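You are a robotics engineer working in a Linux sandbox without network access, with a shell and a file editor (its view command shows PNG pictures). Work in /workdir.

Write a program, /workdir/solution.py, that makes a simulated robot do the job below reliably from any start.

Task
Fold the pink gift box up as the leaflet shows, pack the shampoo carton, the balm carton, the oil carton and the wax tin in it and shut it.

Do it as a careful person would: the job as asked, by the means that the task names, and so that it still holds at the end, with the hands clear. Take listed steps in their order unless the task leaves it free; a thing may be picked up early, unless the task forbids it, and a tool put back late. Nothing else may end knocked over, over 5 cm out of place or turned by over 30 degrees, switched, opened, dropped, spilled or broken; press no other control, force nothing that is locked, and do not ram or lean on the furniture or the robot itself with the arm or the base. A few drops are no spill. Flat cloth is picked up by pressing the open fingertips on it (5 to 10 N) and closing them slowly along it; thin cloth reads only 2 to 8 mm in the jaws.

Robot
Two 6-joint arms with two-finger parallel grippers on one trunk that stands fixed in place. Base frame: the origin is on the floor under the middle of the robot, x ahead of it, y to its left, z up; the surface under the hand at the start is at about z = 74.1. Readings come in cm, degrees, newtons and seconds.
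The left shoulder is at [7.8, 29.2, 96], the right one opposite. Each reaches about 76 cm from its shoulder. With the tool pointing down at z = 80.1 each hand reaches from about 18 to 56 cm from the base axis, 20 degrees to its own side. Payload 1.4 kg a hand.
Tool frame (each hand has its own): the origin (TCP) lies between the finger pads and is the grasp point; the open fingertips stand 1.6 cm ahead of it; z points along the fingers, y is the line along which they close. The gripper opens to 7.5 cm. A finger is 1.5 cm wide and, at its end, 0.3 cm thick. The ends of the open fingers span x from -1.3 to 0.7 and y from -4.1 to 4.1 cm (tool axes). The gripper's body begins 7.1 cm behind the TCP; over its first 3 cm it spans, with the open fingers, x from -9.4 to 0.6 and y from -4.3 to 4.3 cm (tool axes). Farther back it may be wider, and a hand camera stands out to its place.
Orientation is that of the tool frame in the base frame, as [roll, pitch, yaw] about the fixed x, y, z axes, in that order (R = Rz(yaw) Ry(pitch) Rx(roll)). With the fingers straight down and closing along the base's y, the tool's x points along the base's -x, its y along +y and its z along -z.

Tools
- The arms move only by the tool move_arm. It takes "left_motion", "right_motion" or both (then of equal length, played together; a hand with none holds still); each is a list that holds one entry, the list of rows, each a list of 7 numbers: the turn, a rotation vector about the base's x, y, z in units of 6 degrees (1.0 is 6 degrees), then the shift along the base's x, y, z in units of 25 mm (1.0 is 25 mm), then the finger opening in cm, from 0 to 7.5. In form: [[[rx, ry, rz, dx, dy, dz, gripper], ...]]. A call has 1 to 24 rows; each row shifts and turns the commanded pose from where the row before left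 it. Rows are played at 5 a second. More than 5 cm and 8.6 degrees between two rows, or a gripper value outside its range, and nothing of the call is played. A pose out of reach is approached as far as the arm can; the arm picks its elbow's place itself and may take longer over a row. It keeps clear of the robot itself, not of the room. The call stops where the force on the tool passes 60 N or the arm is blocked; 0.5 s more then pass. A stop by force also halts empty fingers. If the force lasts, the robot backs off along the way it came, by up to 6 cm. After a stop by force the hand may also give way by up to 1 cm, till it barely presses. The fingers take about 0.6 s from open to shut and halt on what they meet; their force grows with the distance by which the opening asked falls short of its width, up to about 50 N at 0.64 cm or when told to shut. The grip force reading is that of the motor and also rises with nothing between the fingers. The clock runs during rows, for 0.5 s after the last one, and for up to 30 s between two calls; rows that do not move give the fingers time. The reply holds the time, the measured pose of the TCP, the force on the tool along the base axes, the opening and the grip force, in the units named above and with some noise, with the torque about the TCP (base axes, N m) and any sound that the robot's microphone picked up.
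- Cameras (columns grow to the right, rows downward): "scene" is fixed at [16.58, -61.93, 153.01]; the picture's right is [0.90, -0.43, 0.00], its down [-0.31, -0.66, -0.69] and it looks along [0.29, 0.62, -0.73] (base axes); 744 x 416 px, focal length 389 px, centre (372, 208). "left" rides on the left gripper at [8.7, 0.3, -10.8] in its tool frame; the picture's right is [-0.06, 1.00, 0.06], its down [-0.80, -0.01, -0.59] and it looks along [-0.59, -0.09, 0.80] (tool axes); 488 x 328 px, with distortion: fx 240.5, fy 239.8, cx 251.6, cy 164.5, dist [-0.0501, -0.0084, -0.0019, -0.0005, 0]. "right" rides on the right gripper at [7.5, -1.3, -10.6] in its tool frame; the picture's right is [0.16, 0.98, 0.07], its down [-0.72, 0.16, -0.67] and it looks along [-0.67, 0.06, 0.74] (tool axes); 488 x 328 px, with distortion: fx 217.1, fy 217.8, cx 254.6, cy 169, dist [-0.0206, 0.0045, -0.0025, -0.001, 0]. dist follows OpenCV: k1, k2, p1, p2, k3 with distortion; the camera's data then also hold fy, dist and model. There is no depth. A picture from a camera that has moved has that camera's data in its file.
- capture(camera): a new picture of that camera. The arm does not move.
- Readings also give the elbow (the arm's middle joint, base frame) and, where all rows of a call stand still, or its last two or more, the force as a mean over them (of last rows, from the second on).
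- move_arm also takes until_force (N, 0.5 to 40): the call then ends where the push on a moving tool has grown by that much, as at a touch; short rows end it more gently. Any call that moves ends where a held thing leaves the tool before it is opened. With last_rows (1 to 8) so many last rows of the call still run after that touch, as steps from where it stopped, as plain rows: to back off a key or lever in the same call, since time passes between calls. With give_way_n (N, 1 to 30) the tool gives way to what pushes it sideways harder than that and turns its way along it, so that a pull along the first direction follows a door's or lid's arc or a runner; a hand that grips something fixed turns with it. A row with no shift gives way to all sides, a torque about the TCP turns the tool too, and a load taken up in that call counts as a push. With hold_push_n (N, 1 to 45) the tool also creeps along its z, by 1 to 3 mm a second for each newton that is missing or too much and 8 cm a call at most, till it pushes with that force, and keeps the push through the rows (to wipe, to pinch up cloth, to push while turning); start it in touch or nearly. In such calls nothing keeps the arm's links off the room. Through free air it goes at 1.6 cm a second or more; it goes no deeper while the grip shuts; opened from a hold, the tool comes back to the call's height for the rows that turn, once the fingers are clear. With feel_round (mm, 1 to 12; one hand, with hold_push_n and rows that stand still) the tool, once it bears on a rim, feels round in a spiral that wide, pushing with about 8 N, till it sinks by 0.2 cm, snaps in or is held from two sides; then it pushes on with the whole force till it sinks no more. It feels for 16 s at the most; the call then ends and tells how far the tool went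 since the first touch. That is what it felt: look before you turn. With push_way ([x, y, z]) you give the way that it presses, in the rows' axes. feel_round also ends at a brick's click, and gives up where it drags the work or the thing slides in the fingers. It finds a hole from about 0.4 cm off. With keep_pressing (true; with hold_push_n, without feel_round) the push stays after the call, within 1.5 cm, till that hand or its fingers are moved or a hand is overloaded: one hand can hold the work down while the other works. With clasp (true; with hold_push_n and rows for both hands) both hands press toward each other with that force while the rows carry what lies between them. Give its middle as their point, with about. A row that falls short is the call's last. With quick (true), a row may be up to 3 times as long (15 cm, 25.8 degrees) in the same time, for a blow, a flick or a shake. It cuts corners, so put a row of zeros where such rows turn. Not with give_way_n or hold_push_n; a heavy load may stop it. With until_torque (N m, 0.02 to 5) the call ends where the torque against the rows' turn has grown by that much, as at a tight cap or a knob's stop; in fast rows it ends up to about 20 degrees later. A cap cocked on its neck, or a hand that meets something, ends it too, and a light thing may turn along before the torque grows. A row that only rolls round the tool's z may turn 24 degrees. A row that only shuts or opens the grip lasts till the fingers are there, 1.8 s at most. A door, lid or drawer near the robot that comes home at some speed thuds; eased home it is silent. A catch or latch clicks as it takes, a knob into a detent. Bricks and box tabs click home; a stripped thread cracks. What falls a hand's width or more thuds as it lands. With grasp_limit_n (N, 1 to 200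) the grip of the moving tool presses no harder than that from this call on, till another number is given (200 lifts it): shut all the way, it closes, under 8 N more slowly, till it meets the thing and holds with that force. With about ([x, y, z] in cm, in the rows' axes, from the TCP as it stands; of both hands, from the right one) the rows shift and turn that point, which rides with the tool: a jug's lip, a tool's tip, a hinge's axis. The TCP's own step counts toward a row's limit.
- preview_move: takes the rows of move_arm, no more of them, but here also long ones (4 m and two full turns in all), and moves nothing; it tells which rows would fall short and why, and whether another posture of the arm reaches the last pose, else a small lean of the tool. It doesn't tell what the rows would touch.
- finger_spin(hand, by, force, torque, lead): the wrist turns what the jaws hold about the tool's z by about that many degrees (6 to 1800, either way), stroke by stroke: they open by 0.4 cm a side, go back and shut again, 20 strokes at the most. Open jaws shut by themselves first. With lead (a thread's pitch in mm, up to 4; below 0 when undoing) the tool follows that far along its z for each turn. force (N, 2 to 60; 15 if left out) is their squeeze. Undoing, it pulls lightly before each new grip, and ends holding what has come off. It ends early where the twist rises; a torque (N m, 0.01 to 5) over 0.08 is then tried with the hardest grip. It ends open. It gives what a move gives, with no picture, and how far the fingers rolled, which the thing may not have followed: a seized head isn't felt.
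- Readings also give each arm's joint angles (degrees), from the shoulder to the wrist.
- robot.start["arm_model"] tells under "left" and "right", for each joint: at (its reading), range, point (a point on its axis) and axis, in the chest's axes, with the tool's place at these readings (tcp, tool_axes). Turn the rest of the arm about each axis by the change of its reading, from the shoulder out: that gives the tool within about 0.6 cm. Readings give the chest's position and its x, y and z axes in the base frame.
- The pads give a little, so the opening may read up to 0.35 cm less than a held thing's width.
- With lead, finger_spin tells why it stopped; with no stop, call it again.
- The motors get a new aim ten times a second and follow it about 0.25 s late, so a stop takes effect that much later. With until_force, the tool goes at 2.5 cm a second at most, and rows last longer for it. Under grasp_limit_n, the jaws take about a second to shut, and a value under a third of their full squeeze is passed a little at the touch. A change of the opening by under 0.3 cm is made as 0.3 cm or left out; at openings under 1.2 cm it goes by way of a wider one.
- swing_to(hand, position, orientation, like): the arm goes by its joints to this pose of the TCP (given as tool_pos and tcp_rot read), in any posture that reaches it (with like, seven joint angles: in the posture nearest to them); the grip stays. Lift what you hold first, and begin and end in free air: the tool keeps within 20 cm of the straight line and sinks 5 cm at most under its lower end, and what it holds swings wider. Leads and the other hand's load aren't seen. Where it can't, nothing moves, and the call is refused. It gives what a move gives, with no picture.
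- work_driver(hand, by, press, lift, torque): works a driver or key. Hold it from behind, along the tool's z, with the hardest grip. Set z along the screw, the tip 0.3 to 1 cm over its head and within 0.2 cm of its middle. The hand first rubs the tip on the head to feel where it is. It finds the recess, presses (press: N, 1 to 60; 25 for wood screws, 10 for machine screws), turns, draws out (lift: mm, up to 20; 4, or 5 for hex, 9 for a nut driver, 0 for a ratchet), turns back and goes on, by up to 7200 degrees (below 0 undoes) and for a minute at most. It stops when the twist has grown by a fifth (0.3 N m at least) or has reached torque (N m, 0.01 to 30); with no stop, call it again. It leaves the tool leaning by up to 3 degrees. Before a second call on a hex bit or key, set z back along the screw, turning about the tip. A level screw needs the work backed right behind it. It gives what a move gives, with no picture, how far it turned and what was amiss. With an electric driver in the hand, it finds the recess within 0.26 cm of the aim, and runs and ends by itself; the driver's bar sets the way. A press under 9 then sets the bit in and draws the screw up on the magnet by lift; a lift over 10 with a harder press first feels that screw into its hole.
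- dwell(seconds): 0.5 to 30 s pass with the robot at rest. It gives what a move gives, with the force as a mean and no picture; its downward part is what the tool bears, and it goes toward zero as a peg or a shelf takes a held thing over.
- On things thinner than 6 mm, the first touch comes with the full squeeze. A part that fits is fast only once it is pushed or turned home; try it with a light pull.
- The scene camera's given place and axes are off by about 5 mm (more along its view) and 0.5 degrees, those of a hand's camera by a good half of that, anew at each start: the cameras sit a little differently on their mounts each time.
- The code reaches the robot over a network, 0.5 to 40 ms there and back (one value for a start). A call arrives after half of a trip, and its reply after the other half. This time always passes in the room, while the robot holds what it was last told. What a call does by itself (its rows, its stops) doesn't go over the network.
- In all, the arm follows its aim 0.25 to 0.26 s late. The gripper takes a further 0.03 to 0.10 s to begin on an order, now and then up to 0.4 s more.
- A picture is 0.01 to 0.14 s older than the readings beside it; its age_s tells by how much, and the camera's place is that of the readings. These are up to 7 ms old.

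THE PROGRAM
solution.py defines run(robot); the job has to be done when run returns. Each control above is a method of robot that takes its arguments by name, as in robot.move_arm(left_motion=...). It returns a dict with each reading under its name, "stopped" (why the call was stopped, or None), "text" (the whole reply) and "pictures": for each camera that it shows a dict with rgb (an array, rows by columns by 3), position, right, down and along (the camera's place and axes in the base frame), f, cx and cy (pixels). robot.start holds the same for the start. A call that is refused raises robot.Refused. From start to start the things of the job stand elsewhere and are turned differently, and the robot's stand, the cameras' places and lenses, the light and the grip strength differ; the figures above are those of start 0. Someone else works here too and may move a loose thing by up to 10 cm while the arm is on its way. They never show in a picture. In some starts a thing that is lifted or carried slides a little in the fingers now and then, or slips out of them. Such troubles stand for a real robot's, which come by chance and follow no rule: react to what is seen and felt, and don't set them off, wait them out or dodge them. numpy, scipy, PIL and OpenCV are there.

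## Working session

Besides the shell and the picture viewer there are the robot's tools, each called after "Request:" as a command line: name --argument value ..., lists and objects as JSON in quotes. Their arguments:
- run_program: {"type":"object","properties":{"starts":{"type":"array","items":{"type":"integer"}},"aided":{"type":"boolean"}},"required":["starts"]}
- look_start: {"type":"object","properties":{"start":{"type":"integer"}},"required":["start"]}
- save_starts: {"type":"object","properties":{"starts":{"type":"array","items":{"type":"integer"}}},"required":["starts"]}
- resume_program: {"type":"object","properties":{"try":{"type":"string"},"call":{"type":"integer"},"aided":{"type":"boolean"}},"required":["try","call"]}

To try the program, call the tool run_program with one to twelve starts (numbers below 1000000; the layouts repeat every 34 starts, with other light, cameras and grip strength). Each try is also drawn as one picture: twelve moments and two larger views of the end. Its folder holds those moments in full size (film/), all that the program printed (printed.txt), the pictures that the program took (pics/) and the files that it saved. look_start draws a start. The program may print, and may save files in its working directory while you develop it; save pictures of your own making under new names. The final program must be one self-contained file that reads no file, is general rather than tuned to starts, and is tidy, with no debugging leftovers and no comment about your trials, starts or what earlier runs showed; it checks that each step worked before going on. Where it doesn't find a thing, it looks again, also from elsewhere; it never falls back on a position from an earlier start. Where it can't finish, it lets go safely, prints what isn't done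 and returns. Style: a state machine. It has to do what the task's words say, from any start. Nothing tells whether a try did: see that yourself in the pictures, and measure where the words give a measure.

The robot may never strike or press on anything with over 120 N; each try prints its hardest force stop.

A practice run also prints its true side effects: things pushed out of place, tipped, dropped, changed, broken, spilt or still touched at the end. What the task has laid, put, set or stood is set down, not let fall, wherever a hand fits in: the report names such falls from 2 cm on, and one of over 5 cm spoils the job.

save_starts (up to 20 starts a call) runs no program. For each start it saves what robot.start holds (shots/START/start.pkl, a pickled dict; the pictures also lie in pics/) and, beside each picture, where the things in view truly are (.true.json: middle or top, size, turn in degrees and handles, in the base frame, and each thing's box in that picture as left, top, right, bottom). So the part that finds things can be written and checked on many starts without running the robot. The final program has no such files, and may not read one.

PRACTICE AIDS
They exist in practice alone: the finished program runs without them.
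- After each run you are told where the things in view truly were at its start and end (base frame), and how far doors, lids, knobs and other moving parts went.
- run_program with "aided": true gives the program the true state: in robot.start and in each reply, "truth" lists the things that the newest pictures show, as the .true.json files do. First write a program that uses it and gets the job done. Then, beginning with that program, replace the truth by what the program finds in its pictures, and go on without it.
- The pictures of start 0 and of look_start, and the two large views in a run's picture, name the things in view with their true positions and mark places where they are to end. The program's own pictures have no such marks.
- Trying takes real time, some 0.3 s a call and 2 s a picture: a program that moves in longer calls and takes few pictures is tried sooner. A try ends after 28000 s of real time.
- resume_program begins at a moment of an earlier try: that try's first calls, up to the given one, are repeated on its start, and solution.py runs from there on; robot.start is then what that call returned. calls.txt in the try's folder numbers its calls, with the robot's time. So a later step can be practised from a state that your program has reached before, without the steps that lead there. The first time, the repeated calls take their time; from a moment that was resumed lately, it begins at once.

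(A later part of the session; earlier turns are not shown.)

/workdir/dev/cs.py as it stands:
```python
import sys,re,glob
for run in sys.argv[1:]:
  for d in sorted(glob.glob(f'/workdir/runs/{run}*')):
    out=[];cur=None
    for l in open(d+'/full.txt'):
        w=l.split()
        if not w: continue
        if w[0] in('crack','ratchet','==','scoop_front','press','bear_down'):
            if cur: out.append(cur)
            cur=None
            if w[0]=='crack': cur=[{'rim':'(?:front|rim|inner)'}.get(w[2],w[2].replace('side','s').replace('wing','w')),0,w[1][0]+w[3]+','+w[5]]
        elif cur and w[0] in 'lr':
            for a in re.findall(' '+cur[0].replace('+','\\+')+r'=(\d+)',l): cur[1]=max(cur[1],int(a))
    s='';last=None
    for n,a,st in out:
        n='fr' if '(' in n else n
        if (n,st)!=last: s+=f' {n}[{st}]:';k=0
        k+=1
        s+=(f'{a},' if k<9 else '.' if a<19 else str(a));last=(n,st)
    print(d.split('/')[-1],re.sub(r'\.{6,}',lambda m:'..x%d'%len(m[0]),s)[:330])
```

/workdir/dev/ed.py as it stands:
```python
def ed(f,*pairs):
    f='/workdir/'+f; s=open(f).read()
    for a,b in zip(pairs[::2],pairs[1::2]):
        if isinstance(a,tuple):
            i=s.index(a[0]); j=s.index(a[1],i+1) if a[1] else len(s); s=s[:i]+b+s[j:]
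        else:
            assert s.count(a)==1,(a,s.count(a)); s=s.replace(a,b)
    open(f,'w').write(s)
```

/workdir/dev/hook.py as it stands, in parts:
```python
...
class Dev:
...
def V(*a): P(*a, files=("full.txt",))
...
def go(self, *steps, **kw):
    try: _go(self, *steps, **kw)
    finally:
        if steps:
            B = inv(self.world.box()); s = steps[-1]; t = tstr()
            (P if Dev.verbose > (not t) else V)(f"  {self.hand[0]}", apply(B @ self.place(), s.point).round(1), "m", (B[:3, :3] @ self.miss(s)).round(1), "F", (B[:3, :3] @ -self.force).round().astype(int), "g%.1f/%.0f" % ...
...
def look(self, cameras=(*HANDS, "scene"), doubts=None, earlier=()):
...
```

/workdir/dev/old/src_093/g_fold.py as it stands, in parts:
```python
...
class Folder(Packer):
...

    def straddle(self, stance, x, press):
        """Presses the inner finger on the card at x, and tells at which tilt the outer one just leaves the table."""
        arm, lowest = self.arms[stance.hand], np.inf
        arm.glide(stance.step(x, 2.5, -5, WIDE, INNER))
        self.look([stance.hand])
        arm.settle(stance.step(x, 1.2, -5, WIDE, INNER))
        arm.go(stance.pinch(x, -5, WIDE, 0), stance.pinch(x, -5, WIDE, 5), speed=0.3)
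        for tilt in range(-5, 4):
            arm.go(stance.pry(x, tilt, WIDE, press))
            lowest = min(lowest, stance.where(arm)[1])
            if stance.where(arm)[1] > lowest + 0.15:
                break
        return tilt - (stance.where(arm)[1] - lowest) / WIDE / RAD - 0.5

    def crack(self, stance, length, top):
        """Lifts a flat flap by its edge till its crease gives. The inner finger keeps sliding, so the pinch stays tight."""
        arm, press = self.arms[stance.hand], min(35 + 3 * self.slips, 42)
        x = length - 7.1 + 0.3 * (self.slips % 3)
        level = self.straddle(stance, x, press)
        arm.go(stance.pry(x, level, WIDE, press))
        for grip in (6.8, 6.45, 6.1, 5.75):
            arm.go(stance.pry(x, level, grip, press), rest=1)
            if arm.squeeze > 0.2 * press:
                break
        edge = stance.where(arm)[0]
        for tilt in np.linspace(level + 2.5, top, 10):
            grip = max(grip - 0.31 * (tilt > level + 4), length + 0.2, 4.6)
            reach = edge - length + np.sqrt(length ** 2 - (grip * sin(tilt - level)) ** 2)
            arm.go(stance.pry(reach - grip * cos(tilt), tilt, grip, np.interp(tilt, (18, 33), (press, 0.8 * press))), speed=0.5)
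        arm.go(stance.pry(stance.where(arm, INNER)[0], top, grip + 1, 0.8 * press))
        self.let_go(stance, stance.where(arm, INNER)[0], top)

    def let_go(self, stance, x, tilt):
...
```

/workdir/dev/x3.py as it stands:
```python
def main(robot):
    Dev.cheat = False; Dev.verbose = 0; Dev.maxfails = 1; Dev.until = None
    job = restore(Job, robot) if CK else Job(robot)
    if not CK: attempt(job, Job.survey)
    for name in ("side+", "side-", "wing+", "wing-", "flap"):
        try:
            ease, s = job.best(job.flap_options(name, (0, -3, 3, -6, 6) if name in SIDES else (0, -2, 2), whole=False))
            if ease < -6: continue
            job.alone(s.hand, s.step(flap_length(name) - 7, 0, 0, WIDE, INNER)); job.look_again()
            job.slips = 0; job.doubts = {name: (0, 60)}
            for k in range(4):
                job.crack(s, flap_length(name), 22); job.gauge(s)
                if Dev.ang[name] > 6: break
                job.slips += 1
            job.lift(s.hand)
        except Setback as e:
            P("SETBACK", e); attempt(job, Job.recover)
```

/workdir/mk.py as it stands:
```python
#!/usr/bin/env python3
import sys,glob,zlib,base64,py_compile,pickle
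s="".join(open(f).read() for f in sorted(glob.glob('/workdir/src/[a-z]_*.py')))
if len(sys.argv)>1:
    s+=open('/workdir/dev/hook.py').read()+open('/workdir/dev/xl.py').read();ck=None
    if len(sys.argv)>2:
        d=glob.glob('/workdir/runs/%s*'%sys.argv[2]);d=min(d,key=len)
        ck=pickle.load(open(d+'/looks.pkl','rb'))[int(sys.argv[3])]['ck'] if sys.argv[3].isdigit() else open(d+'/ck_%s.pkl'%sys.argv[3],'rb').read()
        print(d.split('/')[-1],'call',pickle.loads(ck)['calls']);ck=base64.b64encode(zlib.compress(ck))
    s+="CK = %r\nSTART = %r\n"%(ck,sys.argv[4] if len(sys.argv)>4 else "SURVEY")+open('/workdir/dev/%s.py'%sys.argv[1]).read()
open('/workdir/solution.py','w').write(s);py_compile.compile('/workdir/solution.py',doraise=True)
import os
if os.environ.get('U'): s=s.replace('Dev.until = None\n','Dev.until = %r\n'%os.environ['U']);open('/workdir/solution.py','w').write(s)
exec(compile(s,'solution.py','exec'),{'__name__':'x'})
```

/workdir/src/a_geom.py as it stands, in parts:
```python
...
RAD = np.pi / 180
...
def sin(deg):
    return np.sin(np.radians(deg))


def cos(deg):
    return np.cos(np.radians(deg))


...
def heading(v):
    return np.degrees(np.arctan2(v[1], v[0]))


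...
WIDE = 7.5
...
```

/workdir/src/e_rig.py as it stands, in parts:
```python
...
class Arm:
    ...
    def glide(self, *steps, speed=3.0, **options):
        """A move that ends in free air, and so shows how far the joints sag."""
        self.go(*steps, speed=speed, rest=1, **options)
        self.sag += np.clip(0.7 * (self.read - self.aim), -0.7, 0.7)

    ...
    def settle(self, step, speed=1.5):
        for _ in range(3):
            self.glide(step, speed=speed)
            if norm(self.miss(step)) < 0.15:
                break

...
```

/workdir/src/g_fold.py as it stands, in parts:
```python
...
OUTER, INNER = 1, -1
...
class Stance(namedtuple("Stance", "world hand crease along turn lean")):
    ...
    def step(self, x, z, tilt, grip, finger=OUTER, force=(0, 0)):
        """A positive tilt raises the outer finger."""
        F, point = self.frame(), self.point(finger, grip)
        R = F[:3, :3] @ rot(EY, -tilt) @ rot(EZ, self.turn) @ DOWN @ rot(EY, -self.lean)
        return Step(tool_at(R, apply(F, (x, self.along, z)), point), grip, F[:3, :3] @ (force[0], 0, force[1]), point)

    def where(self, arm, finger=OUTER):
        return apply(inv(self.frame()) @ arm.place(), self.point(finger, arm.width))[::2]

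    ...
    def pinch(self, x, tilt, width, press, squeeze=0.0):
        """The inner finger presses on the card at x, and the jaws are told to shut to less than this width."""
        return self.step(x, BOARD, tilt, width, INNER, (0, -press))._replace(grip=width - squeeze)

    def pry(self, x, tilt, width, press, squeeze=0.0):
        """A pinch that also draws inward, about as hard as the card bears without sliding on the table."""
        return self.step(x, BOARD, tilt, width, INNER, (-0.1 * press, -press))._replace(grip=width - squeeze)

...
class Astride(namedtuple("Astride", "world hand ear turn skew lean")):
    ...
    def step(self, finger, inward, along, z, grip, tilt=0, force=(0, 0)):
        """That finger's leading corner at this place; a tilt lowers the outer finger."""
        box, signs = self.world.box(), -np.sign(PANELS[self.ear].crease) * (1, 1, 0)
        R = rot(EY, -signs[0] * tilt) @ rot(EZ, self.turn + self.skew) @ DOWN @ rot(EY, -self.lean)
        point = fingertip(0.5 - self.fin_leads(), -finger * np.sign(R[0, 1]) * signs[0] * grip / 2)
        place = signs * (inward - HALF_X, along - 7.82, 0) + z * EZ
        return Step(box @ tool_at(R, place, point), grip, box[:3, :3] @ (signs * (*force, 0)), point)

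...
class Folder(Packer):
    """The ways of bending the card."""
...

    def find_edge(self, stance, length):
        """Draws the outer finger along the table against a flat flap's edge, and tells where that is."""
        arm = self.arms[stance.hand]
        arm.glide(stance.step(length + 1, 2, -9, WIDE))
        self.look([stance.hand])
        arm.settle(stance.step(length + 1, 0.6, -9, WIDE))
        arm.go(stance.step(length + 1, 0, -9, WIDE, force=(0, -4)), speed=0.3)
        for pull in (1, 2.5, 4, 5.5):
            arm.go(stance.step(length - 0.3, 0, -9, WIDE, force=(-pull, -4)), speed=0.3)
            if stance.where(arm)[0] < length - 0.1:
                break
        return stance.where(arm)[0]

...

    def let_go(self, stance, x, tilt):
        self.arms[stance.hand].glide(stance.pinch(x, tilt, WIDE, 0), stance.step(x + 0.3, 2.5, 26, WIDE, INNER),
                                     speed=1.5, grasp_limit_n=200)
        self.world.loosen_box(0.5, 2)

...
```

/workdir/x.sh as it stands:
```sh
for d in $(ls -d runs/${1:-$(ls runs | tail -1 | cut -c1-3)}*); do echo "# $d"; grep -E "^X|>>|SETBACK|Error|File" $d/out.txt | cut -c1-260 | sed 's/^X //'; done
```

Request:
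run_program --starts '[6,15,13,19]' --aided true

```text
start 6: the program ran to its end; ended at 236 s after 204 calls; force stops 1, the hardest at 72 N; side effects: none; picture: runs/096_start6/film.png
truly, at the start (base frame, cm): pink gift box middle [50.7, 5.0, 74.1], turned 0.0 degrees; shampoo carton middle [42.9, 43.4, 75.0], turned 44.0 degrees; pink gift box inside top [50.7, 5.2, 74.3], turned 0.0 degrees; balm carton middle [38.0, -36.3, 75.1], turned -124.0 degrees; oil carton middle [59.1, -35.0, 75.1], turned 164.0 degrees; wax tin middle [32.5, -5.3, 75.1], turned -33.0 degrees; pink gift box left back ear middle [39.2, 15.5, 74.1], turned to 0.0 degrees (shut 90.0, open 0.0); pink gift box left side middle [39.2, 5.0, 74.1], turned to 0.0 degrees (shut 90.0, open 0.0); pink gift box left lid wing middle [40.2, 25.8, 74.1], turned to 0.0 degrees (shut 90.0, open 0.0); pink gift box back wall middle [50.7, 15.6, 74.1], turned to -0.0 degrees (shut 90.0, open 0.0); pink gift box left front ear middle [39.2, -5.7, 74.1], turned to -0.0 degrees (shut 90.0, open 0.0); pink gift box lid middle [50.7, 25.6, 74.1], turned to 0.0 degrees (shut 90.0, open 0.0); pink gift box inner wall middle [50.7, -10.8, 74.1], turned to 0.0 degrees (shut 90.0, open 0.0); pink gift box front wall middle [50.7, -5.5, 74.1], turned to -0.0 degrees (shut 90.0, open 0.0); pink gift box wall top middle [50.7, -8.2, 74.1], turned to -0.0 degrees (shut 90.0, open 0.0); pink gift box lid flap middle [50.6, 35.1, 74.1], turned to 0.0 degrees (shut 90.0, open 0.0)
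truly, at the end (base frame, cm): pink gift box middle [58.2, 2.2, 74.1], turned -6.0 degrees; shampoo carton middle [42.9, 43.4, 75.0], turned 44.0 degrees; pink gift box inside top [58.2, 2.4, 74.3], turned -6.0 degrees; balm carton middle [38.0, -36.3, 75.1], turned -124.0 degrees; oil carton middle [59.1, -35.0, 75.1], turned 164.0 degrees; wax tin middle [32.5, -5.3, 75.1], turned -33.0 degrees; pink gift box lid flap middle [61.4, 32.1, 74.1], turned to 0.2 degrees (shut 90.0, open 0.0); pink gift box lid middle [60.4, 22.6, 74.1], turned to 0.0 degrees (shut 90.0, open 0.0); pink gift box left lid wing middle [50.0, 24.1, 74.1], turned to 0.1 degrees (shut 90.0, open 0.0); pink gift box right lid wing middle [70.9, 21.8, 74.1], turned to 0.1 degrees (shut 90.0, open 0.0); pink gift box back wall middle [59.3, 12.7, 74.1], turned to -0.1 degrees (shut 90.0, open 0.0); pink gift box left back ear middle [47.9, 13.9, 74.2], turned to 1.1 degrees (shut 90.0, open 0.0); pink gift box right back ear middle [70.8, 11.4, 74.1], turned to 0.1 degrees (shut 90.0, open 0.0); pink gift box left side middle [46.8, 3.5, 74.1], turned to 0.2 degrees (shut 90.0, open 0.0); pink gift box right side middle [69.7, 1.0, 74.1], turned to 0.2 degrees (shut 90.0, open 0.0); pink gift box left front ear middle [45.6, -7.2, 74.1], turned to 0.3 degrees (shut 90.0, open 0.0)
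truly, parts that move: pink gift box left back ear turns from 90 (shut) to 0 (open) degrees: 0 at the start, 0 to 1.1 on the way, 1.1 at the end; pink gift box left side turns from 90 (shut) to 0 (open) degrees: 0 at the start, -0.1 to 11.9 on the way, 0.2 at the end; pink gift box left lid wing turns from 90 (shut) to 0 (open) degrees: 0 at the start, 0 to 0.1 on the way, 0.1 at the end; pink gift box back wall turns from 90 (shut) to 0 (open) degrees: -0 at the start, -0.1 to 0.2 on the way, -0.1 at the end; pink gift box left front ear turns from 90 (shut) to 0 (open) degrees: -0 at the start, -0 to 0.3 on the way, 0.3 at the end; pink gift box lid turns from 90 (shut) to 0 (open) degrees: 0 at the start, -0.3 to 0.1 on the way, 0 at the end; pink gift box inner wall turns from 90 (shut) to 0 (open) degrees: 0 at the start, 0 to 0 on the way, 0 at the end; pink gift box front wall turns from 90 (shut) to 0 (open) degrees: -0 at the start, -0 to 0.3 on the way, 0.2 at the end

start 15: the program ran to its end; ended at 356 s after 305 calls; force stops 0; side effects: none; picture: runs/096_start15/film.png
truly, at the start (base frame, cm): pink gift box middle [43.2, 0.6, 73.3], turned 1.0 degrees; shampoo carton middle [47.1, 37.3, 74.3], turned 18.0 degrees; pink gift box inside top [43.2, 0.7, 73.5], turned 1.0 degrees; balm carton middle [61.7, -30.0, 74.3], turned 77.0 degrees; oil carton middle [29.0, -41.9, 74.3], turned 81.0 degrees; wax tin middle [27.2, 32.5, 74.3], turned -140.0 degrees; pink gift box left lid wing middle [32.3, 21.2, 73.3], turned to 0.0 degrees (shut 90.0, open 0.0); pink gift box lid middle [42.9, 21.1, 73.3], turned to 0.0 degrees (shut 90.0, open 0.0); pink gift box left back ear middle [31.5, 10.8, 73.3], turned to 0.0 degrees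 (shut 90.0, open 0.0); pink gift box back wall middle [43.0, 11.1, 73.3], turned to -0.0 degrees (shut 90.0, open 0.0); pink gift box left front ear middle [31.9, -10.4, 73.3], turned to -0.0 degrees (shut 90.0, open 0.0); pink gift box lid flap middle [42.7, 30.6, 73.3], turned to 0.0 degrees (shut 90.0, open 0.0); pink gift box wall top middle [43.5, -12.6, 73.3], turned to -0.0 degrees (shut 90.0, open 0.0); pink gift box inner wall middle [43.5, -15.3, 73.3], turned to 0.0 degrees (shut 90.0, open 0.0); pink gift box front wall middle [43.4, -10.0, 73.3], turned to -0.0 degrees (shut 90.0, open 0.0); pink gift box left side middle [31.7, 0.4, 73.3], turned to 0.0 degrees (shut 90.0, open 0.0)
truly, at the end (base frame, cm): pink gift box middle [44.2, -0.7, 73.3], turned -3.0 degrees; shampoo carton middle [47.1, 37.3, 74.3], turned 18.0 degrees; pink gift box inside top [44.2, -0.5, 73.5], turned -3.0 degrees; balm carton middle [61.7, -30.0, 74.3], turned 77.0 degrees; oil carton middle [29.0, -41.9, 74.3], turned 81.0 degrees; wax tin middle [27.2, 32.5, 74.3], turned -140.0 degrees; pink gift box lid flap middle [45.6, 29.2, 74.0], turned to 20.0 degrees (shut 90.0, open 0.0); pink gift box lid middle [45.2, 19.8, 73.3], turned to 0.0 degrees (shut 90.0, open 0.0); pink gift box right lid wing middle [55.7, 19.6, 73.6], turned to 10.4 degrees (shut 90.0, open 0.0); pink gift box left lid wing middle [34.7, 20.6, 73.7], turned to 11.1 degrees (shut 90.0, open 0.0); pink gift box back wall middle [44.7, 9.8, 73.3], turned to -0.0 degrees (shut 90.0, open 0.0); pink gift box right back ear middle [56.2, 9.2, 73.4], turned to 1.1 degrees (shut 90.0, open 0.0); pink gift box left back ear middle [33.3, 10.3, 73.7], turned to 0.0 degrees (shut 90.0, open 0.0); pink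 gift box inner wall middle [43.5, -16.6, 73.3], turned to 0.0 degrees (shut 90.0, open 0.0); pink gift box left front ear middle [32.3, -10.9, 73.7], turned to -0.0 degrees (shut 90.0, open 0.0); pink gift box wall top middle [43.6, -13.9, 73.3], turned to 0.0 degrees (shut 90.0, open 0.0)
truly, parts that move: pink gift box left lid wing turns from 90 (shut) to 0 (open) degrees: 0 at the start, 0 to 33.9 on the way, 11.1 at the end; pink gift box lid turns from 90 (shut) to 0 (open) degrees: 0 at the start, 0 to 0.1 on the way, 0 at the end; pink gift box left back ear turns from 90 (shut) to 0 (open) degrees: 0 at the start, 0 to 0 on the way, 0 at the end; pink gift box back wall turns from 90 (shut) to 0 (open) degrees: -0 at the start, -0.1 to -0 on the way, -0 at the end; pink gift box left front ear turns from 90 (shut) to 0 (open) degrees: -0 at the start, -0 to -0 on the way, -0 at the end; pink gift box lid flap turns from 90 (shut) to 0 (open) degrees: 0 at the start, 0 to 48.2 on the way, 20 at the end; pink gift box wall top turns from 90 (shut) to 0 (open) degrees: -0 at the start, -0 to -0 on the way, 0 at the end; pink gift box inner wall turns from 90 (shut) to 0 (open) degrees: 0 at the start, 0 to 0 on the way, 0 at the end

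start 13: the program ran to its end; ended at 206 s after 176 calls; force stops 0; side effects: none; picture: runs/096_start13/film.png
truly, at the start (base frame, cm): pink gift box middle [43.0, -1.1, 74.2], turned 48.0 degrees; shampoo carton middle [44.0, 30.6, 75.2], turned 113.0 degrees; pink gift box inside top [42.9, -1.0, 74.4], turned 48.0 degrees; balm carton middle [39.3, -40.8, 75.1], turned 122.0 degrees; oil carton middle [51.8, -31.6, 75.1], turned -39.0 degrees; wax tin middle [63.0, 37.8, 75.2], turned 100.0 degrees; pink gift box left side middle [35.3, -9.6, 74.2], turned to 0.0 degrees (shut 90.0, open 0.0); pink gift box left back ear middle [27.6, -2.6, 74.2], turned to 0.0 degrees (shut 90.0, open 0.0); pink gift box left front ear middle [43.3, -16.8, 74.2], turned to -0.0 degrees (shut 90.0, open 0.0); pink gift box back wall middle [35.2, 6.0, 74.2], turned to -0.0 degrees (shut 90.0, open 0.0); pink gift box front wall middle [50.9, -8.1, 74.2], turned to -0.0 degrees (shut 90.0, open 0.0); pink gift box left lid wing middle [20.5, 5.1, 74.2], turned to 0.0 degrees (shut 90.0, open 0.0); pink gift box wall top middle [52.8, -9.9, 74.2], turned to -0.0 degrees (shut 90.0, open 0.0); pink gift box inner wall middle [54.8, -11.7, 74.2], turned to -0.0 degrees (shut 90.0, open 0.0); pink gift box lid middle [27.8, 12.7, 74.2], turned to -0.0 degrees (shut 90.0, open 0.0); pink gift box right side middle [50.8, 7.5, 74.2], turned to 0.0 degrees (shut 90.0, open 0.0)
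truly, at the end (base frame, cm): pink gift box middle [43.7, 0.1, 74.2], turned 50.0 degrees; shampoo carton middle [44.0, 30.6, 75.2], turned 113.0 degrees; pink gift box inside top [43.6, 0.2, 74.4], turned 50.0 degrees; balm carton middle [39.3, -40.8, 75.1], turned 122.0 degrees; oil carton middle [51.8, -31.6, 75.1], turned -39.0 degrees; wax tin middle [63.0, 37.8, 75.2], turned 100.0 degrees; pink gift box right lid wing middle [34.5, 21.5, 74.8], turned to 19.7 degrees (shut 90.0, open 0.0); pink gift box right back ear middle [43.1, 15.6, 74.8], turned to 0.0 degrees (shut 90.0, open 0.0); pink gift box lid middle [28.0, 13.3, 74.2], turned to 0.0 degrees (shut 90.0, open 0.0); pink gift box back wall middle [35.7, 6.9, 74.2], turned to -0.0 degrees (shut 90.0, open 0.0); pink gift box lid flap middle [20.7, 19.5, 74.2], turned to -0.0 degrees (shut 90.0, open 0.0); pink gift box right side middle [51.1, 8.9, 74.8], turned to 13.5 degrees (shut 90.0, open 0.0); pink gift box left lid wing middle [21.0, 5.5, 74.2], turned to -0.0 degrees (shut 90.0, open 0.0); pink gift box left back ear middle [28.3, -1.9, 74.2], turned to 0.2 degrees (shut 90.0, open 0.0); pink gift box left front ear middle [44.5, -15.6, 74.2], turned to 0.1 degrees (shut 90.0, open 0.0); pink gift box left side middle [36.3, -8.7, 74.2], turned to 0.0 degrees (shut 90.0, open 0.0)
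truly, parts that move: pink gift box left side turns from 90 (shut) to 0 (open) degrees: 0 at the start, 0 to 0 on the way, 0 at the end; pink gift box left back ear turns from 90 (shut) to 0 (open) degrees: 0 at the start, 0 to 0.2 on the way, 0.2 at the end; pink gift box left front ear turns from 90 (shut) to 0 (open) degrees: -0 at the start, -0 to 0.1 on the way, 0.1 at the end; pink gift box back wall turns from 90 (shut) to 0 (open) degrees: -0 at the start, -0.1 to -0 on the way, -0 at the end; pink gift box front wall turns from 90 (shut) to 0 (open) degrees: -0 at the start, -0 to -0 on the way, 0 at the end; pink gift box left lid wing turns from 90 (shut) to 0 (open) degrees: 0 at the start, 0 to 0 on the way, -0 at the end; pink gift box wall top turns from 90 (shut) to 0 (open) degrees: -0 at the start, -0 to -0 on the way, 0 at the end; pink gift box inner wall turns from 90 (shut) to 0 (open) degrees: -0 at the start, -0 to -0 on the way, 0 at the end

start 19: the program ran to its end; ended at 259 s after 227 calls; force stops 0; side effects: none; picture: runs/096_start19/film.png
truly, at the start (base frame, cm): pink gift box middle [43.0, 1.0, 74.4], turned -37.0 degrees; shampoo carton middle [45.0, -36.3, 75.4], turned 166.0 degrees; pink gift box inside top [43.1, 1.1, 74.6], turned -37.0 degrees; balm carton middle [32.2, -47.1, 75.4], turned -175.0 degrees; oil carton middle [36.0, 44.5, 75.5], turned -77.0 degrees; wax tin middle [39.8, 29.9, 75.3], turned 157.0 degrees; pink gift box inner wall middle [33.4, -11.6, 74.4], turned to 0.0 degrees (shut 90.0, open 0.0); pink gift box wall top middle [35.0, -9.5, 74.4], turned to -0.0 degrees (shut 90.0, open 0.0); pink gift box right front ear middle [45.6, -14.6, 74.4], turned to -0.0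 degrees (shut 90.0, open 0.0); pink gift box front wall middle [36.6, -7.4, 74.4], turned to -0.0 degrees (shut 90.0, open 0.0); pink gift box left side middle [33.9, 8.0, 74.4], turned to 0.0 degrees (shut 90.0, open 0.0); pink gift box left back ear middle [40.3, 16.3, 74.4], turned to 0.0 degrees (shut 90.0, open 0.0); pink gift box left front ear middle [27.4, -0.6, 74.4], turned to -0.0 degrees (shut 90.0, open 0.0); pink gift box right side middle [52.2, -6.0, 74.4], turned to 0.0 degrees (shut 90.0, open 0.0); pink gift box back wall middle [49.4, 9.3, 74.4], turned to -0.0 degrees (shut 90.0, open 0.0); pink gift box left lid wing middle [47.3, 23.9, 74.4], turned to 0.0 degrees (shut 90.0, open 0.0)
truly, at the end (base frame, cm): pink gift box middle [40.8, 3.8, 74.4], turned -36.0 degrees; shampoo carton middle [45.0, -36.3, 75.4], turned 166.0 degrees; pink gift box inside top [40.9, 4.0, 74.6], turned -36.0 degrees; balm carton middle [32.2, -47.1, 75.4], turned -175.0 degrees; wax tin middle [39.8, 29.9, 75.3], turned 157.0 degrees; pink gift box lid flap middle [58.4, 28.1, 75.0], turned to 18.1 degrees (shut 90.0, open 0.0); pink gift box lid middle [52.8, 20.5, 74.4], turned to 0.0 degrees (shut 90.0, open 0.0); pink gift box left lid wing middle [44.5, 26.9, 74.4], turned to 0.4 degrees (shut 90.0, open 0.0); pink gift box right lid wing middle [61.5, 14.5, 74.4], turned to 0.1 degrees (shut 90.0, open 0.0); pink gift box back wall middle [47.0, 12.4, 74.4], turned to -0.0 degrees (shut 90.0, open 0.0); pink gift box left back ear middle [37.7, 19.0, 74.9], turned to 0.0 degrees (shut 90.0, open 0.0); pink gift box right back ear middle [56.2, 5.6, 75.0], turned to 0.0 degrees (shut 90.0, open 0.0); pink gift box left side middle [31.5, 10.6, 74.9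], turned to 10.9 degrees (shut 90.0, open 0.0); pink gift box right front ear middle [43.8, -11.6, 75.0], turned to 0.0 degrees (shut 90.0, open 0.0); pink gift box inner wall middle [31.5, -9.0, 74.4], turned to -0.0 degrees (shut 90.0, open 0.0); pink gift box right side middle [50.1, -2.9, 75.0], turned to 13.8 degrees (shut 90.0, open 0.0)
truly, parts that move: pink gift box inner wall turns from 90 (shut) to 0 (open) degrees: 0 at the start, 0 to 0 on the way, -0 at the end; pink gift box wall top turns from 90 (shut) to 0 (open) degrees: -0 at the start, -0 to -0 on the way, 0 at the end; pink gift box right front ear turns from 90 (shut) to 0 (open) degrees: -0 at the start, -0 to -0 on the way, 0 at the end; pink gift box front wall turns from 90 (shut) to 0 (open) degrees: -0 at the start, -0 to -0 on the way, 0 at the end; pink gift box left side turns from 90 (shut) to 0 (open) degrees: 0 at the start, 0 to 32.5 on the way, 10.9 at the end; pink gift box left back ear turns from 90 (shut) to 0 (open) degrees: 0 at the start, 0 to 0 on the way, 0 at the end; pink gift box left front ear turns from 90 (shut) to 0 (open) degrees: -0 at the start, -0 to -0 on the way, 0 at the end; pink gift box right side turns from 90 (shut) to 0 (open) degrees: 0 at the start, 0 to 37.5 on the way, 13.8 at the end
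```

```bash
cd /workdir && cat > c.sh <<'E'
# c.sh RUN pattern nth : the log of that crack
awk -v k=$3 -v p="$2" '$0 ~ " crack .*"p{n++} n==k' runs/$1/full.txt | awk '/look#/{l++} l==1' | tail -n +${4:-3} | head -n ${5:-11} | cut -c5-100 | tr -s ' ' | sed 's/\[ /[/g'; echo
E
sed -i 's/^    s=.*;last=None/    if cur: out.append(cur)\n&/' dev/cs.py
python3 dev/cs.py 096; ./c.sh 096_start6 side- 1; ./c.sh 096_start13 side- 1;  ./c.sh 096_start19 wing- 1;  ./x.sh 096 | cut -c1-150
```

```text
096_start13  s+[l0,12]:37, s-[r0,4]:0,0,0,0, w+[l-2,-3]:47,
096_start15  s+[l6,-12]:0,6,7,11, s-[l0,4]:31, w+[l0,-3]:31, w-[l0,4]:0,0,34, flap[l-2,4]:10,48,
096_start19  s+[r0,12]:8,38, s-[r0,4]:32, w-[l2,19]:11,10,11,6, flap[l2,12]:45,
096_start6  s-[l-3,12]:0,7,12, flap[l2,19]:7,8,6,6,
[-15.1 3.2 0.5] m [-0.2 0.2 -0.1] F [-1 -1 0] g7.5/0 
[-14.9 3.1 0.6] m [-0. 0.1 -0. ] F [0 0 -1] g7.5/0 
[-15. 3.1 0.2] m [-0.1 0.1 0.2] F [0 -1 -6] g7.5/0 
[-14.9 3.4 0.1] m [-1.3 0.4 0.1] F [3 -1 -7] g7.5/0 
[-14.4 3.4 0.2] m [-0.8 0.4 0.2] F [4 -2 -6] g7.5/0 
[-11.1 2.5 0.5] m [2.5 -0.5 0.5] F [1 1 0] g7.5/0 box=53.2,5.3,-2,t0
[-4.1 2.3 0.1] m [-0.4 -0.7 -0.2] F [-3 -1 -33] g7.5/0 
[-4.4 2.4 0. ] m [-0.7 -0.6 -0.2] F [-4 1 -34] g6.8/0 
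[-4.9 2.7 -0.2] m [-0.6 -0.3 -0.5] F [4 -1 -31] g6.1/0 
[-4.9 2.7 -0.2] m [0.1 -0.3 -0.5] F [3 1 -29] g5.5/0 
[-5. 2.7 -0.1] m [0.6 -0.3 -0.4] F [5 0 -30] g5.1/0 

[-15.1 -0. 0.4] m [-0.2 -0. -0.2] F [0 0 0] g7.5/0 
[-15.2 0.1 0.4] m [-0.3 0.1 -0.2] F [1 0 0] g7.5/0 
[-15. -0.1 0.2] m [-0.1 -0.1 0.2] F [2 0 -7] g7.5/0 
[-15. 0. 0.2] m [-1.4 0. 0.2] F [5 0 -5] g7.5/0 
[-15.1 0.1 0.2] m [-1.5 0.1 0.2] F [5 1 -4] g7.5/0 
[-15.1 0.1 0.2] m [-1.5 0.1 0.2] F [6 0 -4] g7.5/1 
[-8.7 -1.1 1. ] m [4.9 -1.1 1. ] F [-2 1 1] g7.5/0 box=43.7,0.2,50,t0
[-1.7 -1. 0.5] m [-0.4 -1. 0.2] F [-6 -2 -32] g7.5/0 
[-1.9 -0.9 0.4] m [-0.7 -0.9 0.1] F [-5 2 -34] g6.8/0 
[-2.6 -0.8 -0. ] m [-0.7 -0.8 -0.3] F [2 -1 -32] g6.1/0 
[-2.5 -0.7 0. ] m [0.1 -0.7 -0.3] F [5 -1 -31] g5.4/0 

[-13.7 19.7 0.5] m [-0.2 -0.1 -0.1] F [1 0 0] g7.5/0 
[-13.6 19.8 0.5] m [-0.1 0. -0.1] F [1 0 0] g7.5/0 
[-13.7 19.7 0.1] m [-0.2 -0.1 0.1] F [1 0 -6] g7.5/0 
[-13.7 19.5 0.1] m [-1.5 -0.3 0.1] F [2 -2 -8] g7.5/0 
[-13.7 19.5 0.1] m [-1.5 -0.3 0.1] F [6 0 -6] g7.5/0 
[-13.7 19.4 0.1] m [-1.5 -0.4 0.1] F [5 0 -8] g7.5/0 
[-13.8 19.4 0.1] m [-1.6 -0.4 0.1] F [9 1 -6] g7.5/1 
[-6.5 19.4 0.2] m [-0.2 -0.4 -0.1] F [-7 1 -32] g7.4/0 
[-6.9 19.3 0.1] m [-0.6 -0.5 -0.2] F [-3 1 -34] g6.7/0 
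[-7.4 19.1 -0. ] m [-0.3 -0.7 -0.3] F [4 0 -34] g6.1/0 box=41.8,2.3,-38,t0
[-7.3 19.2 -0. ] m [0.3 -0.6 -0.3] F [4 -1 -31] g5.6/5 w-=5

# runs/096_start13
# runs/096_start15
# runs/096_start19
# runs/096_start6
  >> stopped in row 5 (left hand): the force on the tool passed its limit at 72 N (the readings are from after the stop); the commanded pose is now th
SETBACK the left arm was stopped
```

```bash
cd /workdir && python3 - <<'E'
exec(open('dev/ed.py').read())
ed('src/g_fold.py', ('    def find_edge(self','    def let_go'), '''    def straddle(self, stance, x, press):
        """Presses the inner finger on the card at x, and tells at which tilt the outer one just leaves the table."""
        arm, lowest = self.arms[stance.hand], np.inf
        arm.glide(stance.step(x, 2.5, -5, WIDE, INNER))
        self.look([stance.hand])
        arm.settle(stance.step(x, 1.2, -5, WIDE, INNER))
        arm.go(stance.pinch(x, -5, WIDE, 0), stance.pinch(x, -5, WIDE, 5), speed=0.3)
        for tilt in range(-5, 4):
            arm.go(stance.pry(x, tilt, WIDE, press), speed=0.5)
            lowest = min(lowest, stance.where(arm)[1])
            if stance.where(arm)[1] > lowest + 0.15:
                break
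        return tilt - (stance.where(arm)[1] - lowest) / WIDE / RAD

    def crack(self, stance, length, top):
        """Lifts a flat flap by friction on its edge, till its crease gives. A hard pinch would jump over the edge."""
        arm, press = self.arms[stance.hand], min(33 + 3 * self.slips, 39)
        x = length - 7.1 + 0.3 * (self.slips % 3 == 2)
        level = self.straddle(stance, x, press)
        arm.go(stance.pry(x, level - 0.4, WIDE, press))
        arm.go(stance.pry(x, level - 0.4, 7, press, 1), rest=3, grasp_limit_n=0.25 * press)
        arm.go(stance.pry(x, level - 4, arm.width, press, 0.15))
        edge = stance.where(arm)[0]
        for tilts in np.linspace(level - 2, top, 24).reshape(-1, 4):
            width = max(arm.width, length + 0.8)
            xs = edge - length + np.sqrt(length ** 2 - np.minimum(width * sin(tilts - level), 0.8 * length) ** 2) - width * cos(tilts)
            arm.go(*[stance.pry(x, tilt, width, np.interp(tilt, (18, 33), (press, 0.8 * press)), 0.6) for x, tilt in zip(xs, tilts)],
                   grasp_limit_n=press * np.interp(tilts[0], (5, 20), (0.35, 0.27)))
        arm.go(stance.pry(stance.where(arm, INNER)[0], top, min(arm.width + 1, WIDE), 0.8 * press))
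        self.let_go(stance, stance.where(arm, INNER)[0], top)

''')
E
cat >> dev/x3.py <<'E'
_crack = Folder.crack
def crack(self, s, *a):
    Dev.s = s
    try: _crack(self, s, *a)
    finally: Dev.s = None
Folder.crack = crack; Dev.s = None
_go2 = Arm.go
def go2(self, *steps, **kw):
    _go2(self, *steps, **kw)
    s = Dev.s
    if s and steps[-1].force[2] < -9: V("Y %s t%.1f i%.2f,%.2f o%.2f,%.2f g%.1f/%.0f a%.1f" % (s.crease, heading(s.where(self) - s.where(self, INNER)), *s.where(self, INNER), *s.where(self), self.width, self.squeeze, Dev.ang[s.crease]))
Arm.go = go2
E
cat > y.sh <<'E'
awk -v k=$3 -v p="$2" '$0 ~ " crack .*"p{n++} n==k' runs/$1/full.txt | awk '/look#/{l++} l==1' | grep ^Y | cut -d' ' -f3- ; echo
E
chmod +x y.sh; ./mk.py x3
```

```text
(no output)
```

Request:
run_program --starts '[6,15,13,19]' --aided true

```text
start 6: the program ran to its end; ended at 347 s after 321 calls; force stops 0; side effects: none; picture: runs/097_start6/film.png
truly, at the start (base frame, cm): pink gift box middle [50.7, 5.0, 74.1], turned 0.0 degrees; shampoo carton middle [42.9, 43.4, 75.0], turned 44.0 degrees; pink gift box inside top [50.7, 5.2, 74.3], turned 0.0 degrees; balm carton middle [38.0, -36.3, 75.1], turned -124.0 degrees; oil carton middle [59.1, -35.0, 75.1], turned 164.0 degrees; wax tin middle [32.5, -5.3, 75.1], turned -33.0 degrees; pink gift box left back ear middle [39.2, 15.5, 74.1], turned to 0.0 degrees (shut 90.0, open 0.0); pink gift box left side middle [39.2, 5.0, 74.1], turned to 0.0 degrees (shut 90.0, open 0.0); pink gift box left lid wing middle [40.2, 25.8, 74.1], turned to 0.0 degrees (shut 90.0, open 0.0); pink gift box back wall middle [50.7, 15.6, 74.1], turned to -0.0 degrees (shut 90.0, open 0.0); pink gift box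 left front ear middle [39.2, -5.7, 74.1], turned to -0.0 degrees (shut 90.0, open 0.0); pink gift box lid middle [50.7, 25.6, 74.1], turned to 0.0 degrees (shut 90.0, open 0.0); pink gift box inner wall middle [50.7, -10.8, 74.1], turned to 0.0 degrees (shut 90.0, open 0.0); pink gift box front wall middle [50.7, -5.5, 74.1], turned to -0.0 degrees (shut 90.0, open 0.0); pink gift box wall top middle [50.7, -8.2, 74.1], turned to -0.0 degrees (shut 90.0, open 0.0); pink gift box lid flap middle [50.6, 35.1, 74.1], turned to 0.0 degrees (shut 90.0, open 0.0)
truly, at the end (base frame, cm): pink gift box middle [50.0, 5.2, 74.1], turned -1.0 degrees; shampoo carton middle [42.9, 43.4, 75.0], turned 44.0 degrees; pink gift box inside top [50.0, 5.4, 74.3], turned -1.0 degrees; balm carton middle [38.0, -36.3, 75.1], turned -124.0 degrees; oil carton middle [59.1, -35.0, 75.1], turned 164.0 degrees; wax tin middle [32.5, -5.3, 75.1], turned -33.0 degrees; pink gift box lid flap middle [50.3, 35.2, 74.6], turned to 15.8 degrees (shut 90.0, open 0.0); pink gift box lid middle [50.2, 25.7, 74.1], turned to 0.0 degrees (shut 90.0, open 0.0); pink gift box right lid wing middle [60.7, 25.9, 74.1], turned to 0.1 degrees (shut 90.0, open 0.0); pink gift box left lid wing middle [39.8, 26.1, 74.6], turned to 14.4 degrees (shut 90.0, open 0.0); pink gift box back wall middle [50.1, 15.7, 74.1], turned to -0.0 degrees (shut 90.0, open 0.0); pink gift box right back ear middle [61.6, 15.5, 74.1], turned to 0.0 degrees (shut 90.0, open 0.0); pink gift box left back ear middle [38.6, 15.8, 74.1], turned to 0.1 degrees (shut 90.0, open 0.0); pink gift box right side middle [61.5, 5.1, 74.1], turned to 0.0 degrees (shut 90.0, open 0.0); pink gift box left side middle [38.5, 5.3, 74.1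], turned to 0.0 degrees (shut 90.0, open 0.0); pink gift box inner wall middle [49.9, -10.7, 74.1], turned to -0.0 degrees (shut 90.0, open 0.0)
truly, parts that move: pink gift box left back ear turns from 90 (shut) to 0 (open) degrees: 0 at the start, 0 to 0.1 on the way, 0.1 at the end; pink gift box left side turns from 90 (shut) to 0 (open) degrees: 0 at the start, 0 to 10.7 on the way, 0 at the end; pink gift box left lid wing turns from 90 (shut) to 0 (open) degrees: 0 at the start, 0 to 38.3 on the way, 14.4 at the end; pink gift box back wall turns from 90 (shut) to 0 (open) degrees: -0 at the start, -0.1 to -0 on the way, -0 at the end; pink gift box left front ear turns from 90 (shut) to 0 (open) degrees: -0 at the start, -0 to -0 on the way, 0 at the end; pink gift box lid turns from 90 (shut) to 0 (open) degrees: 0 at the start, 0 to 0.1 on the way, 0 at the end; pink gift box inner wall turns from 90 (shut) to 0 (open) degrees: 0 at the start, 0 to 0 on the way, -0 at the end; pink gift box front wall turns from 90 (shut) to 0 (open) degrees: -0 at the start, -0 to -0 on the way, 0 at the end

start 15: the program ran to its end; ended at 392 s after 348 calls; force stops 0; side effects: none; picture: runs/097_start15/film.png
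truly, at the start (base frame, cm): pink gift box middle [43.2, 0.6, 73.3], turned 1.0 degrees; shampoo carton middle [47.1, 37.3, 74.3], turned 18.0 degrees; pink gift box inside top [43.2, 0.7, 73.5], turned 1.0 degrees; balm carton middle [61.7, -30.0, 74.3], turned 77.0 degrees; oil carton middle [29.0, -41.9, 74.3], turned 81.0 degrees; wax tin middle [27.2, 32.5, 74.3], turned -140.0 degrees; pink gift box left lid wing middle [32.3, 21.2, 73.3], turned to 0.0 degrees (shut 90.0, open 0.0); pink gift box lid middle [42.9, 21.1, 73.3], turned to 0.0 degrees (shut 90.0, open 0.0); pink gift box left back ear middle [31.5, 10.8, 73.3], turned to 0.0 degrees (shut 90.0, open 0.0); pink gift box back wall middle [43.0, 11.1, 73.3], turned to -0.0 degrees (shut 90.0, open 0.0); pink gift box left front ear middle [31.9, -10.4, 73.3], turned to -0.0 degrees (shut 90.0, open 0.0); pink gift box lid flap middle [42.7, 30.6, 73.3], turned to 0.0 degrees (shut 90.0, open 0.0); pink gift box wall top middle [43.5, -12.6, 73.3], turned to -0.0 degrees (shut 90.0, open 0.0); pink gift box inner wall middle [43.5, -15.3, 73.3], turned to 0.0 degrees (shut 90.0, open 0.0); pink gift box front wall middle [43.4, -10.0, 73.3], turned to -0.0 degrees (shut 90.0, open 0.0); pink gift box left side middle [31.7, 0.4, 73.3], turned to 0.0 degrees (shut 90.0, open 0.0)
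truly, at the end (base frame, cm): pink gift box middle [43.3, 0.5, 73.3], turned 1.0 degrees; shampoo carton middle [47.1, 37.3, 74.3], turned 18.0 degrees; pink gift box inside top [43.3, 0.7, 73.5], turned 1.0 degrees; balm carton middle [61.7, -30.0, 74.3], turned 77.0 degrees; oil carton middle [29.0, -41.9, 74.3], turned 81.0 degrees; wax tin middle [27.2, 32.5, 74.3], turned -140.0 degrees; pink gift box lid flap middle [42.7, 30.5, 73.9], turned to 17.0 degrees (shut 90.0, open 0.0); pink gift box lid middle [42.9, 21.1, 73.3], turned to 0.0 degrees (shut 90.0, open 0.0); pink gift box left lid wing middle [32.5, 21.2, 73.7], turned to 13.7 degrees (shut 90.0, open 0.0); pink gift box right lid wing middle [53.4, 21.6, 73.3], turned to 0.2 degrees (shut 90.0, open 0.0); pink gift box back wall middle [43.1, 11.1, 73.3], turned to -0.0 degrees (shut 90.0, open 0.0); pink gift box left back ear middle [31.7, 10.8, 73.7], turned to 0.0 degrees (shut 90.0, open 0.0); pink gift box right back ear middle [54.6, 11.2, 73.4], turned to 0.0 degrees (shut 90.0, open 0.0); pink gift box inner wall middle [43.6, -15.3, 73.3], turned to -0.0 degrees (shut 90.0, open 0.0); pink gift box left front ear middle [32.1, -10.4, 73.7], turned to 0.0 degrees (shut 90.0, open 0.0); pink gift box left side middle [31.8, 0.3, 73.7], turned to 10.4 degrees (shut 90.0, open 0.0)
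truly, parts that move: pink gift box left lid wing turns from 90 (shut) to 0 (open) degrees: 0 at the start, 0 to 38.6 on the way, 13.7 at the end; pink gift box lid turns from 90 (shut) to 0 (open) degrees: 0 at the start, 0 to 0.1 on the way, 0 at the end; pink gift box left back ear turns from 90 (shut) to 0 (open) degrees: 0 at the start, 0 to 0 on the way, 0 at the end; pink gift box back wall turns from 90 (shut) to 0 (open) degrees: -0 at the start, -0.1 to -0 on the way, -0 at the end; pink gift box left front ear turns from 90 (shut) to 0 (open) degrees: -0 at the start, -0 to -0 on the way, 0 at the end; pink gift box lid flap turns from 90 (shut) to 0 (open) degrees: 0 at the start, 0 to 42.6 on the way, 17 at the end; pink gift box wall top turns from 90 (shut) to 0 (open) degrees: -0 at the start, -0 to -0 on the way, -0 at the end; pink gift box inner wall turns from 90 (shut) to 0 (open) degrees: 0 at the start, 0 to 0 on the way, -0 at the end

start 13: the program ran to its end; ended at 141 s after 118 calls; force stops 0; side effects: none; picture: runs/097_start13/film.png
truly, at the start (base frame, cm): pink gift box middle [43.0, -1.1, 74.2], turned 48.0 degrees; shampoo carton middle [44.0, 30.6, 75.2], turned 113.0 degrees; pink gift box inside top [42.9, -1.0, 74.4], turned 48.0 degrees; balm carton middle [39.3, -40.8, 75.1], turned 122.0 degrees; oil carton middle [51.8, -31.6, 75.1], turned -39.0 degrees; wax tin middle [63.0, 37.8, 75.2], turned 100.0 degrees; pink gift box left side middle [35.3, -9.6, 74.2], turned to 0.0 degrees (shut 90.0, open 0.0); pink gift box left back ear middle [27.6, -2.6, 74.2], turned to 0.0 degrees (shut 90.0, open 0.0); pink gift box left front ear middle [43.3, -16.8, 74.2], turned to -0.0 degrees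 (shut 90.0, open 0.0); pink gift box back wall middle [35.2, 6.0, 74.2], turned to -0.0 degrees (shut 90.0, open 0.0); pink gift box front wall middle [50.9, -8.1, 74.2], turned to -0.0 degrees (shut 90.0, open 0.0); pink gift box left lid wing middle [20.5, 5.1, 74.2], turned to 0.0 degrees (shut 90.0, open 0.0); pink gift box wall top middle [52.8, -9.9, 74.2], turned to -0.0 degrees (shut 90.0, open 0.0); pink gift box inner wall middle [54.8, -11.7, 74.2], turned to -0.0 degrees (shut 90.0, open 0.0); pink gift box lid middle [27.8, 12.7, 74.2], turned to -0.0 degrees (shut 90.0, open 0.0); pink gift box right side middle [50.8, 7.5, 74.2], turned to 0.0 degrees (shut 90.0, open 0.0)
truly, at the end (base frame, cm): pink gift box middle [43.2, -0.8, 74.2], turned 48.0 degrees; shampoo carton middle [44.0, 30.6, 75.2], turned 113.0 degrees; pink gift box inside top [43.1, -0.7, 74.4], turned 48.0 degrees; balm carton middle [39.3, -40.8, 75.1], turned 122.0 degrees; oil carton middle [51.8, -31.6, 75.1], turned -39.0 degrees; wax tin middle [63.0, 37.8, 75.2], turned 100.0 degrees; pink gift box right lid wing middle [34.9, 20.9, 74.8], turned to 17.8 degrees (shut 90.0, open 0.0); pink gift box right back ear middle [43.2, 14.7, 74.7], turned to 0.0 degrees (shut 90.0, open 0.0); pink gift box lid middle [28.1, 13.0, 74.2], turned to 0.0 degrees (shut 90.0, open 0.0); pink gift box back wall middle [35.5, 6.3, 74.2], turned to -0.0 degrees (shut 90.0, open 0.0); pink gift box lid flap middle [21.1, 19.5, 74.2], turned to -0.0 degrees (shut 90.0, open 0.0); pink gift box right side middle [51.0, 7.6, 74.7], turned to 12.1 degrees (shut 90.0, open 0.0); pink gift box left lid wing middle [20.8, 5.5, 74.2], turned to -0.0 degrees (shut 90.0, open 0.0); pink gift box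 left back ear middle [27.8, -2.2, 74.6], turned to 0.0 degrees (shut 90.0, open 0.0); pink gift box left front ear middle [43.4, -16.5, 74.6], turned to 0.0 degrees (shut 90.0, open 0.0); pink gift box left side middle [35.5, -9.3, 74.6], turned to 9.8 degrees (shut 90.0, open 0.0)
truly, parts that move: pink gift box left side turns from 90 (shut) to 0 (open) degrees: 0 at the start, 0 to 31.8 on the way, 9.8 at the end; pink gift box left back ear turns from 90 (shut) to 0 (open) degrees: 0 at the start, 0 to 0 on the way, 0 at the end; pink gift box left front ear turns from 90 (shut) to 0 (open) degrees: -0 at the start, -0 to -0 on the way, 0 at the end; pink gift box back wall turns from 90 (shut) to 0 (open) degrees: -0 at the start, -0.1 to -0 on the way, -0 at the end; pink gift box front wall turns from 90 (shut) to 0 (open) degrees: -0 at the start, -0 to -0 on the way, 0 at the end; pink gift box left lid wing turns from 90 (shut) to 0 (open) degrees: 0 at the start, 0 to 0 on the way, -0 at the end; pink gift box wall top turns from 90 (shut) to 0 (open) degrees: -0 at the start, -0 to -0 on the way, -0 at the end; pink gift box inner wall turns from 90 (shut) to 0 (open) degrees: -0 at the start, -0 to -0 on the way, -0 at the end

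start 19: the program ran to its end; ended at 255 s after 225 calls; force stops 0; side effects: none; picture: runs/097_start19/film.png
truly, at the start (base frame, cm): pink gift box middle [43.0, 1.0, 74.4], turned -37.0 degrees; shampoo carton middle [45.0, -36.3, 75.4], turned 166.0 degrees; pink gift box inside top [43.1, 1.1, 74.6], turned -37.0 degrees; balm carton middle [32.2, -47.1, 75.4], turned -175.0 degrees; oil carton middle [36.0, 44.5, 75.5], turned -77.0 degrees; wax tin middle [39.8, 29.9, 75.3], turned 157.0 degrees; pink gift box inner wall middle [33.4, -11.6, 74.4], turned to 0.0 degrees (shut 90.0, open 0.0); pink gift box wall top middle [35.0, -9.5, 74.4], turned to -0.0 degrees (shut 90.0, open 0.0); pink gift box right front ear middle [45.6, -14.6, 74.4], turned to -0.0 degrees (shut 90.0, open 0.0); pink gift box front wall middle [36.6, -7.4, 74.4], turned to -0.0 degrees (shut 90.0, open 0.0); pink gift box left side middle [33.9, 8.0, 74.4], turned to 0.0 degrees (shut 90.0, open 0.0); pink gift box left back ear middle [40.3, 16.3, 74.4], turned to 0.0 degrees (shut 90.0, open 0.0); pink gift box left front ear middle [27.4, -0.6, 74.4], turned to -0.0 degrees (shut 90.0, open 0.0); pink gift box right side middle [52.2, -6.0, 74.4], turned to 0.0 degrees (shut 90.0, open 0.0); pink gift box back wall middle [49.4, 9.3, 74.4], turned to -0.0 degrees (shut 90.0, open 0.0); pink gift box left lid wing middle [47.3, 23.9, 74.4], turned to 0.0 degrees (shut 90.0, open 0.0)
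truly, at the end (base frame, cm): pink gift box middle [41.9, 2.5, 74.4], turned -40.0 degrees; shampoo carton middle [45.0, -36.3, 75.4], turned 166.0 degrees; pink gift box inside top [42.0, 2.6, 74.6], turned -40.0 degrees; balm carton middle [32.2, -47.1, 75.4], turned -175.0 degrees; wax tin middle [42.0, 35.3, 75.3], turned 157.0 degrees; pink gift box lid flap middle [61.2, 25.4, 75.0], turned to 16.6 degrees (shut 90.0, open 0.0); pink gift box lid middle [55.1, 18.2, 74.4], turned to 0.0 degrees (shut 90.0, open 0.0); pink gift box left lid wing middle [47.3, 25.2, 74.4], turned to 0.6 degrees (shut 90.0, open 0.0); pink gift box right lid wing middle [63.4, 11.7, 74.4], turned to 0.1 degrees (shut 90.0, open 0.0); pink gift box back wall middle [48.7, 10.5, 74.4], turned to -0.0 degrees (shut 90.0, open 0.0); pink gift box left back ear middle [39.9, 17.9, 74.9], turned to 0.0 degrees (shut 90.0, open 0.0); pink gift box right back ear middle [57.4, 3.1, 74.9], turned to 0.0 degrees (shut 90.0, open 0.0); pink gift box right front ear middle [43.7, -13.1, 74.9], turned to 0.1 degrees (shut 90.0, open 0.0); pink gift box left side middle [33.1, 9.9, 74.9], turned to 11.7 degrees (shut 90.0, open 0.0); pink gift box inner wall middle [31.7, -9.7, 74.4], turned to -0.0 degrees (shut 90.0, open 0.0); pink gift box right side middle [50.7, -4.9, 74.9], turned to 12.4 degrees (shut 90.0, open 0.0)
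truly, parts that move: pink gift box inner wall turns from 90 (shut) to 0 (open) degrees: 0 at the start, 0 to 0 on the way, -0 at the end; pink gift box wall top turns from 90 (shut) to 0 (open) degrees: -0 at the start, -0 to -0 on the way, -0 at the end; pink gift box right front ear turns from 90 (shut) to 0 (open) degrees: -0 at the start, -0 to 0.1 on the way, 0.1 at the end; pink gift box front wall turns from 90 (shut) to 0 (open) degrees: -0 at the start, -0 to -0 on the way, 0 at the end; pink gift box left side turns from 90 (shut) to 0 (open) degrees: 0 at the start, 0 to 34.1 on the way, 11.7 at the end; pink gift box left back ear turns from 90 (shut) to 0 (open) degrees: 0 at the start, 0 to 0 on the way, 0 at the end; pink gift box left front ear turns from 90 (shut) to 0 (open) degrees: -0 at the start, -0 to -0 on the way, 0 at the end; pink gift box right side turns from 90 (shut) to 0 (open) degrees: 0 at the start, 0 to 35 on the way, 12.4 at the end
```

```bash
cd /workdir && python3 dev/cs.py 097; paste <(./y.sh 097_start6 side- 1) <(./y.sh 097_start15 side.\ 6 1) <(./y.sh 097_start19 wing- 1) | column -t -s$'\t'; paste <(./y.sh 097_start15 'wing[+]' 1) <(./y.sh 097_start15 'wing-' 1) | column -t -s$'\t'
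```

```text
097_start13  s+[l0,12]:35, s-[r0,4]:32, w+[l-2,-3]:44,
097_start15  s+[l6,-12]:8,12,2,11, s-[l0,4]:32, w+[l0,-3]:4,9,0,0, w-[l0,4]:6,39, flap[l2,19]:43,
097_start19  s+[r0,12]:35, s-[r0,4]:34, w-[l2,-12]:8,8,8,7, flap[l2,19]:42,
097_start6  s-[l-3,12]:11,10,10,6, w-[l0,4]:0,0,0,38, flap[l0,4]:10,15,40,bash: column: command not found
bash: column: command not found
```

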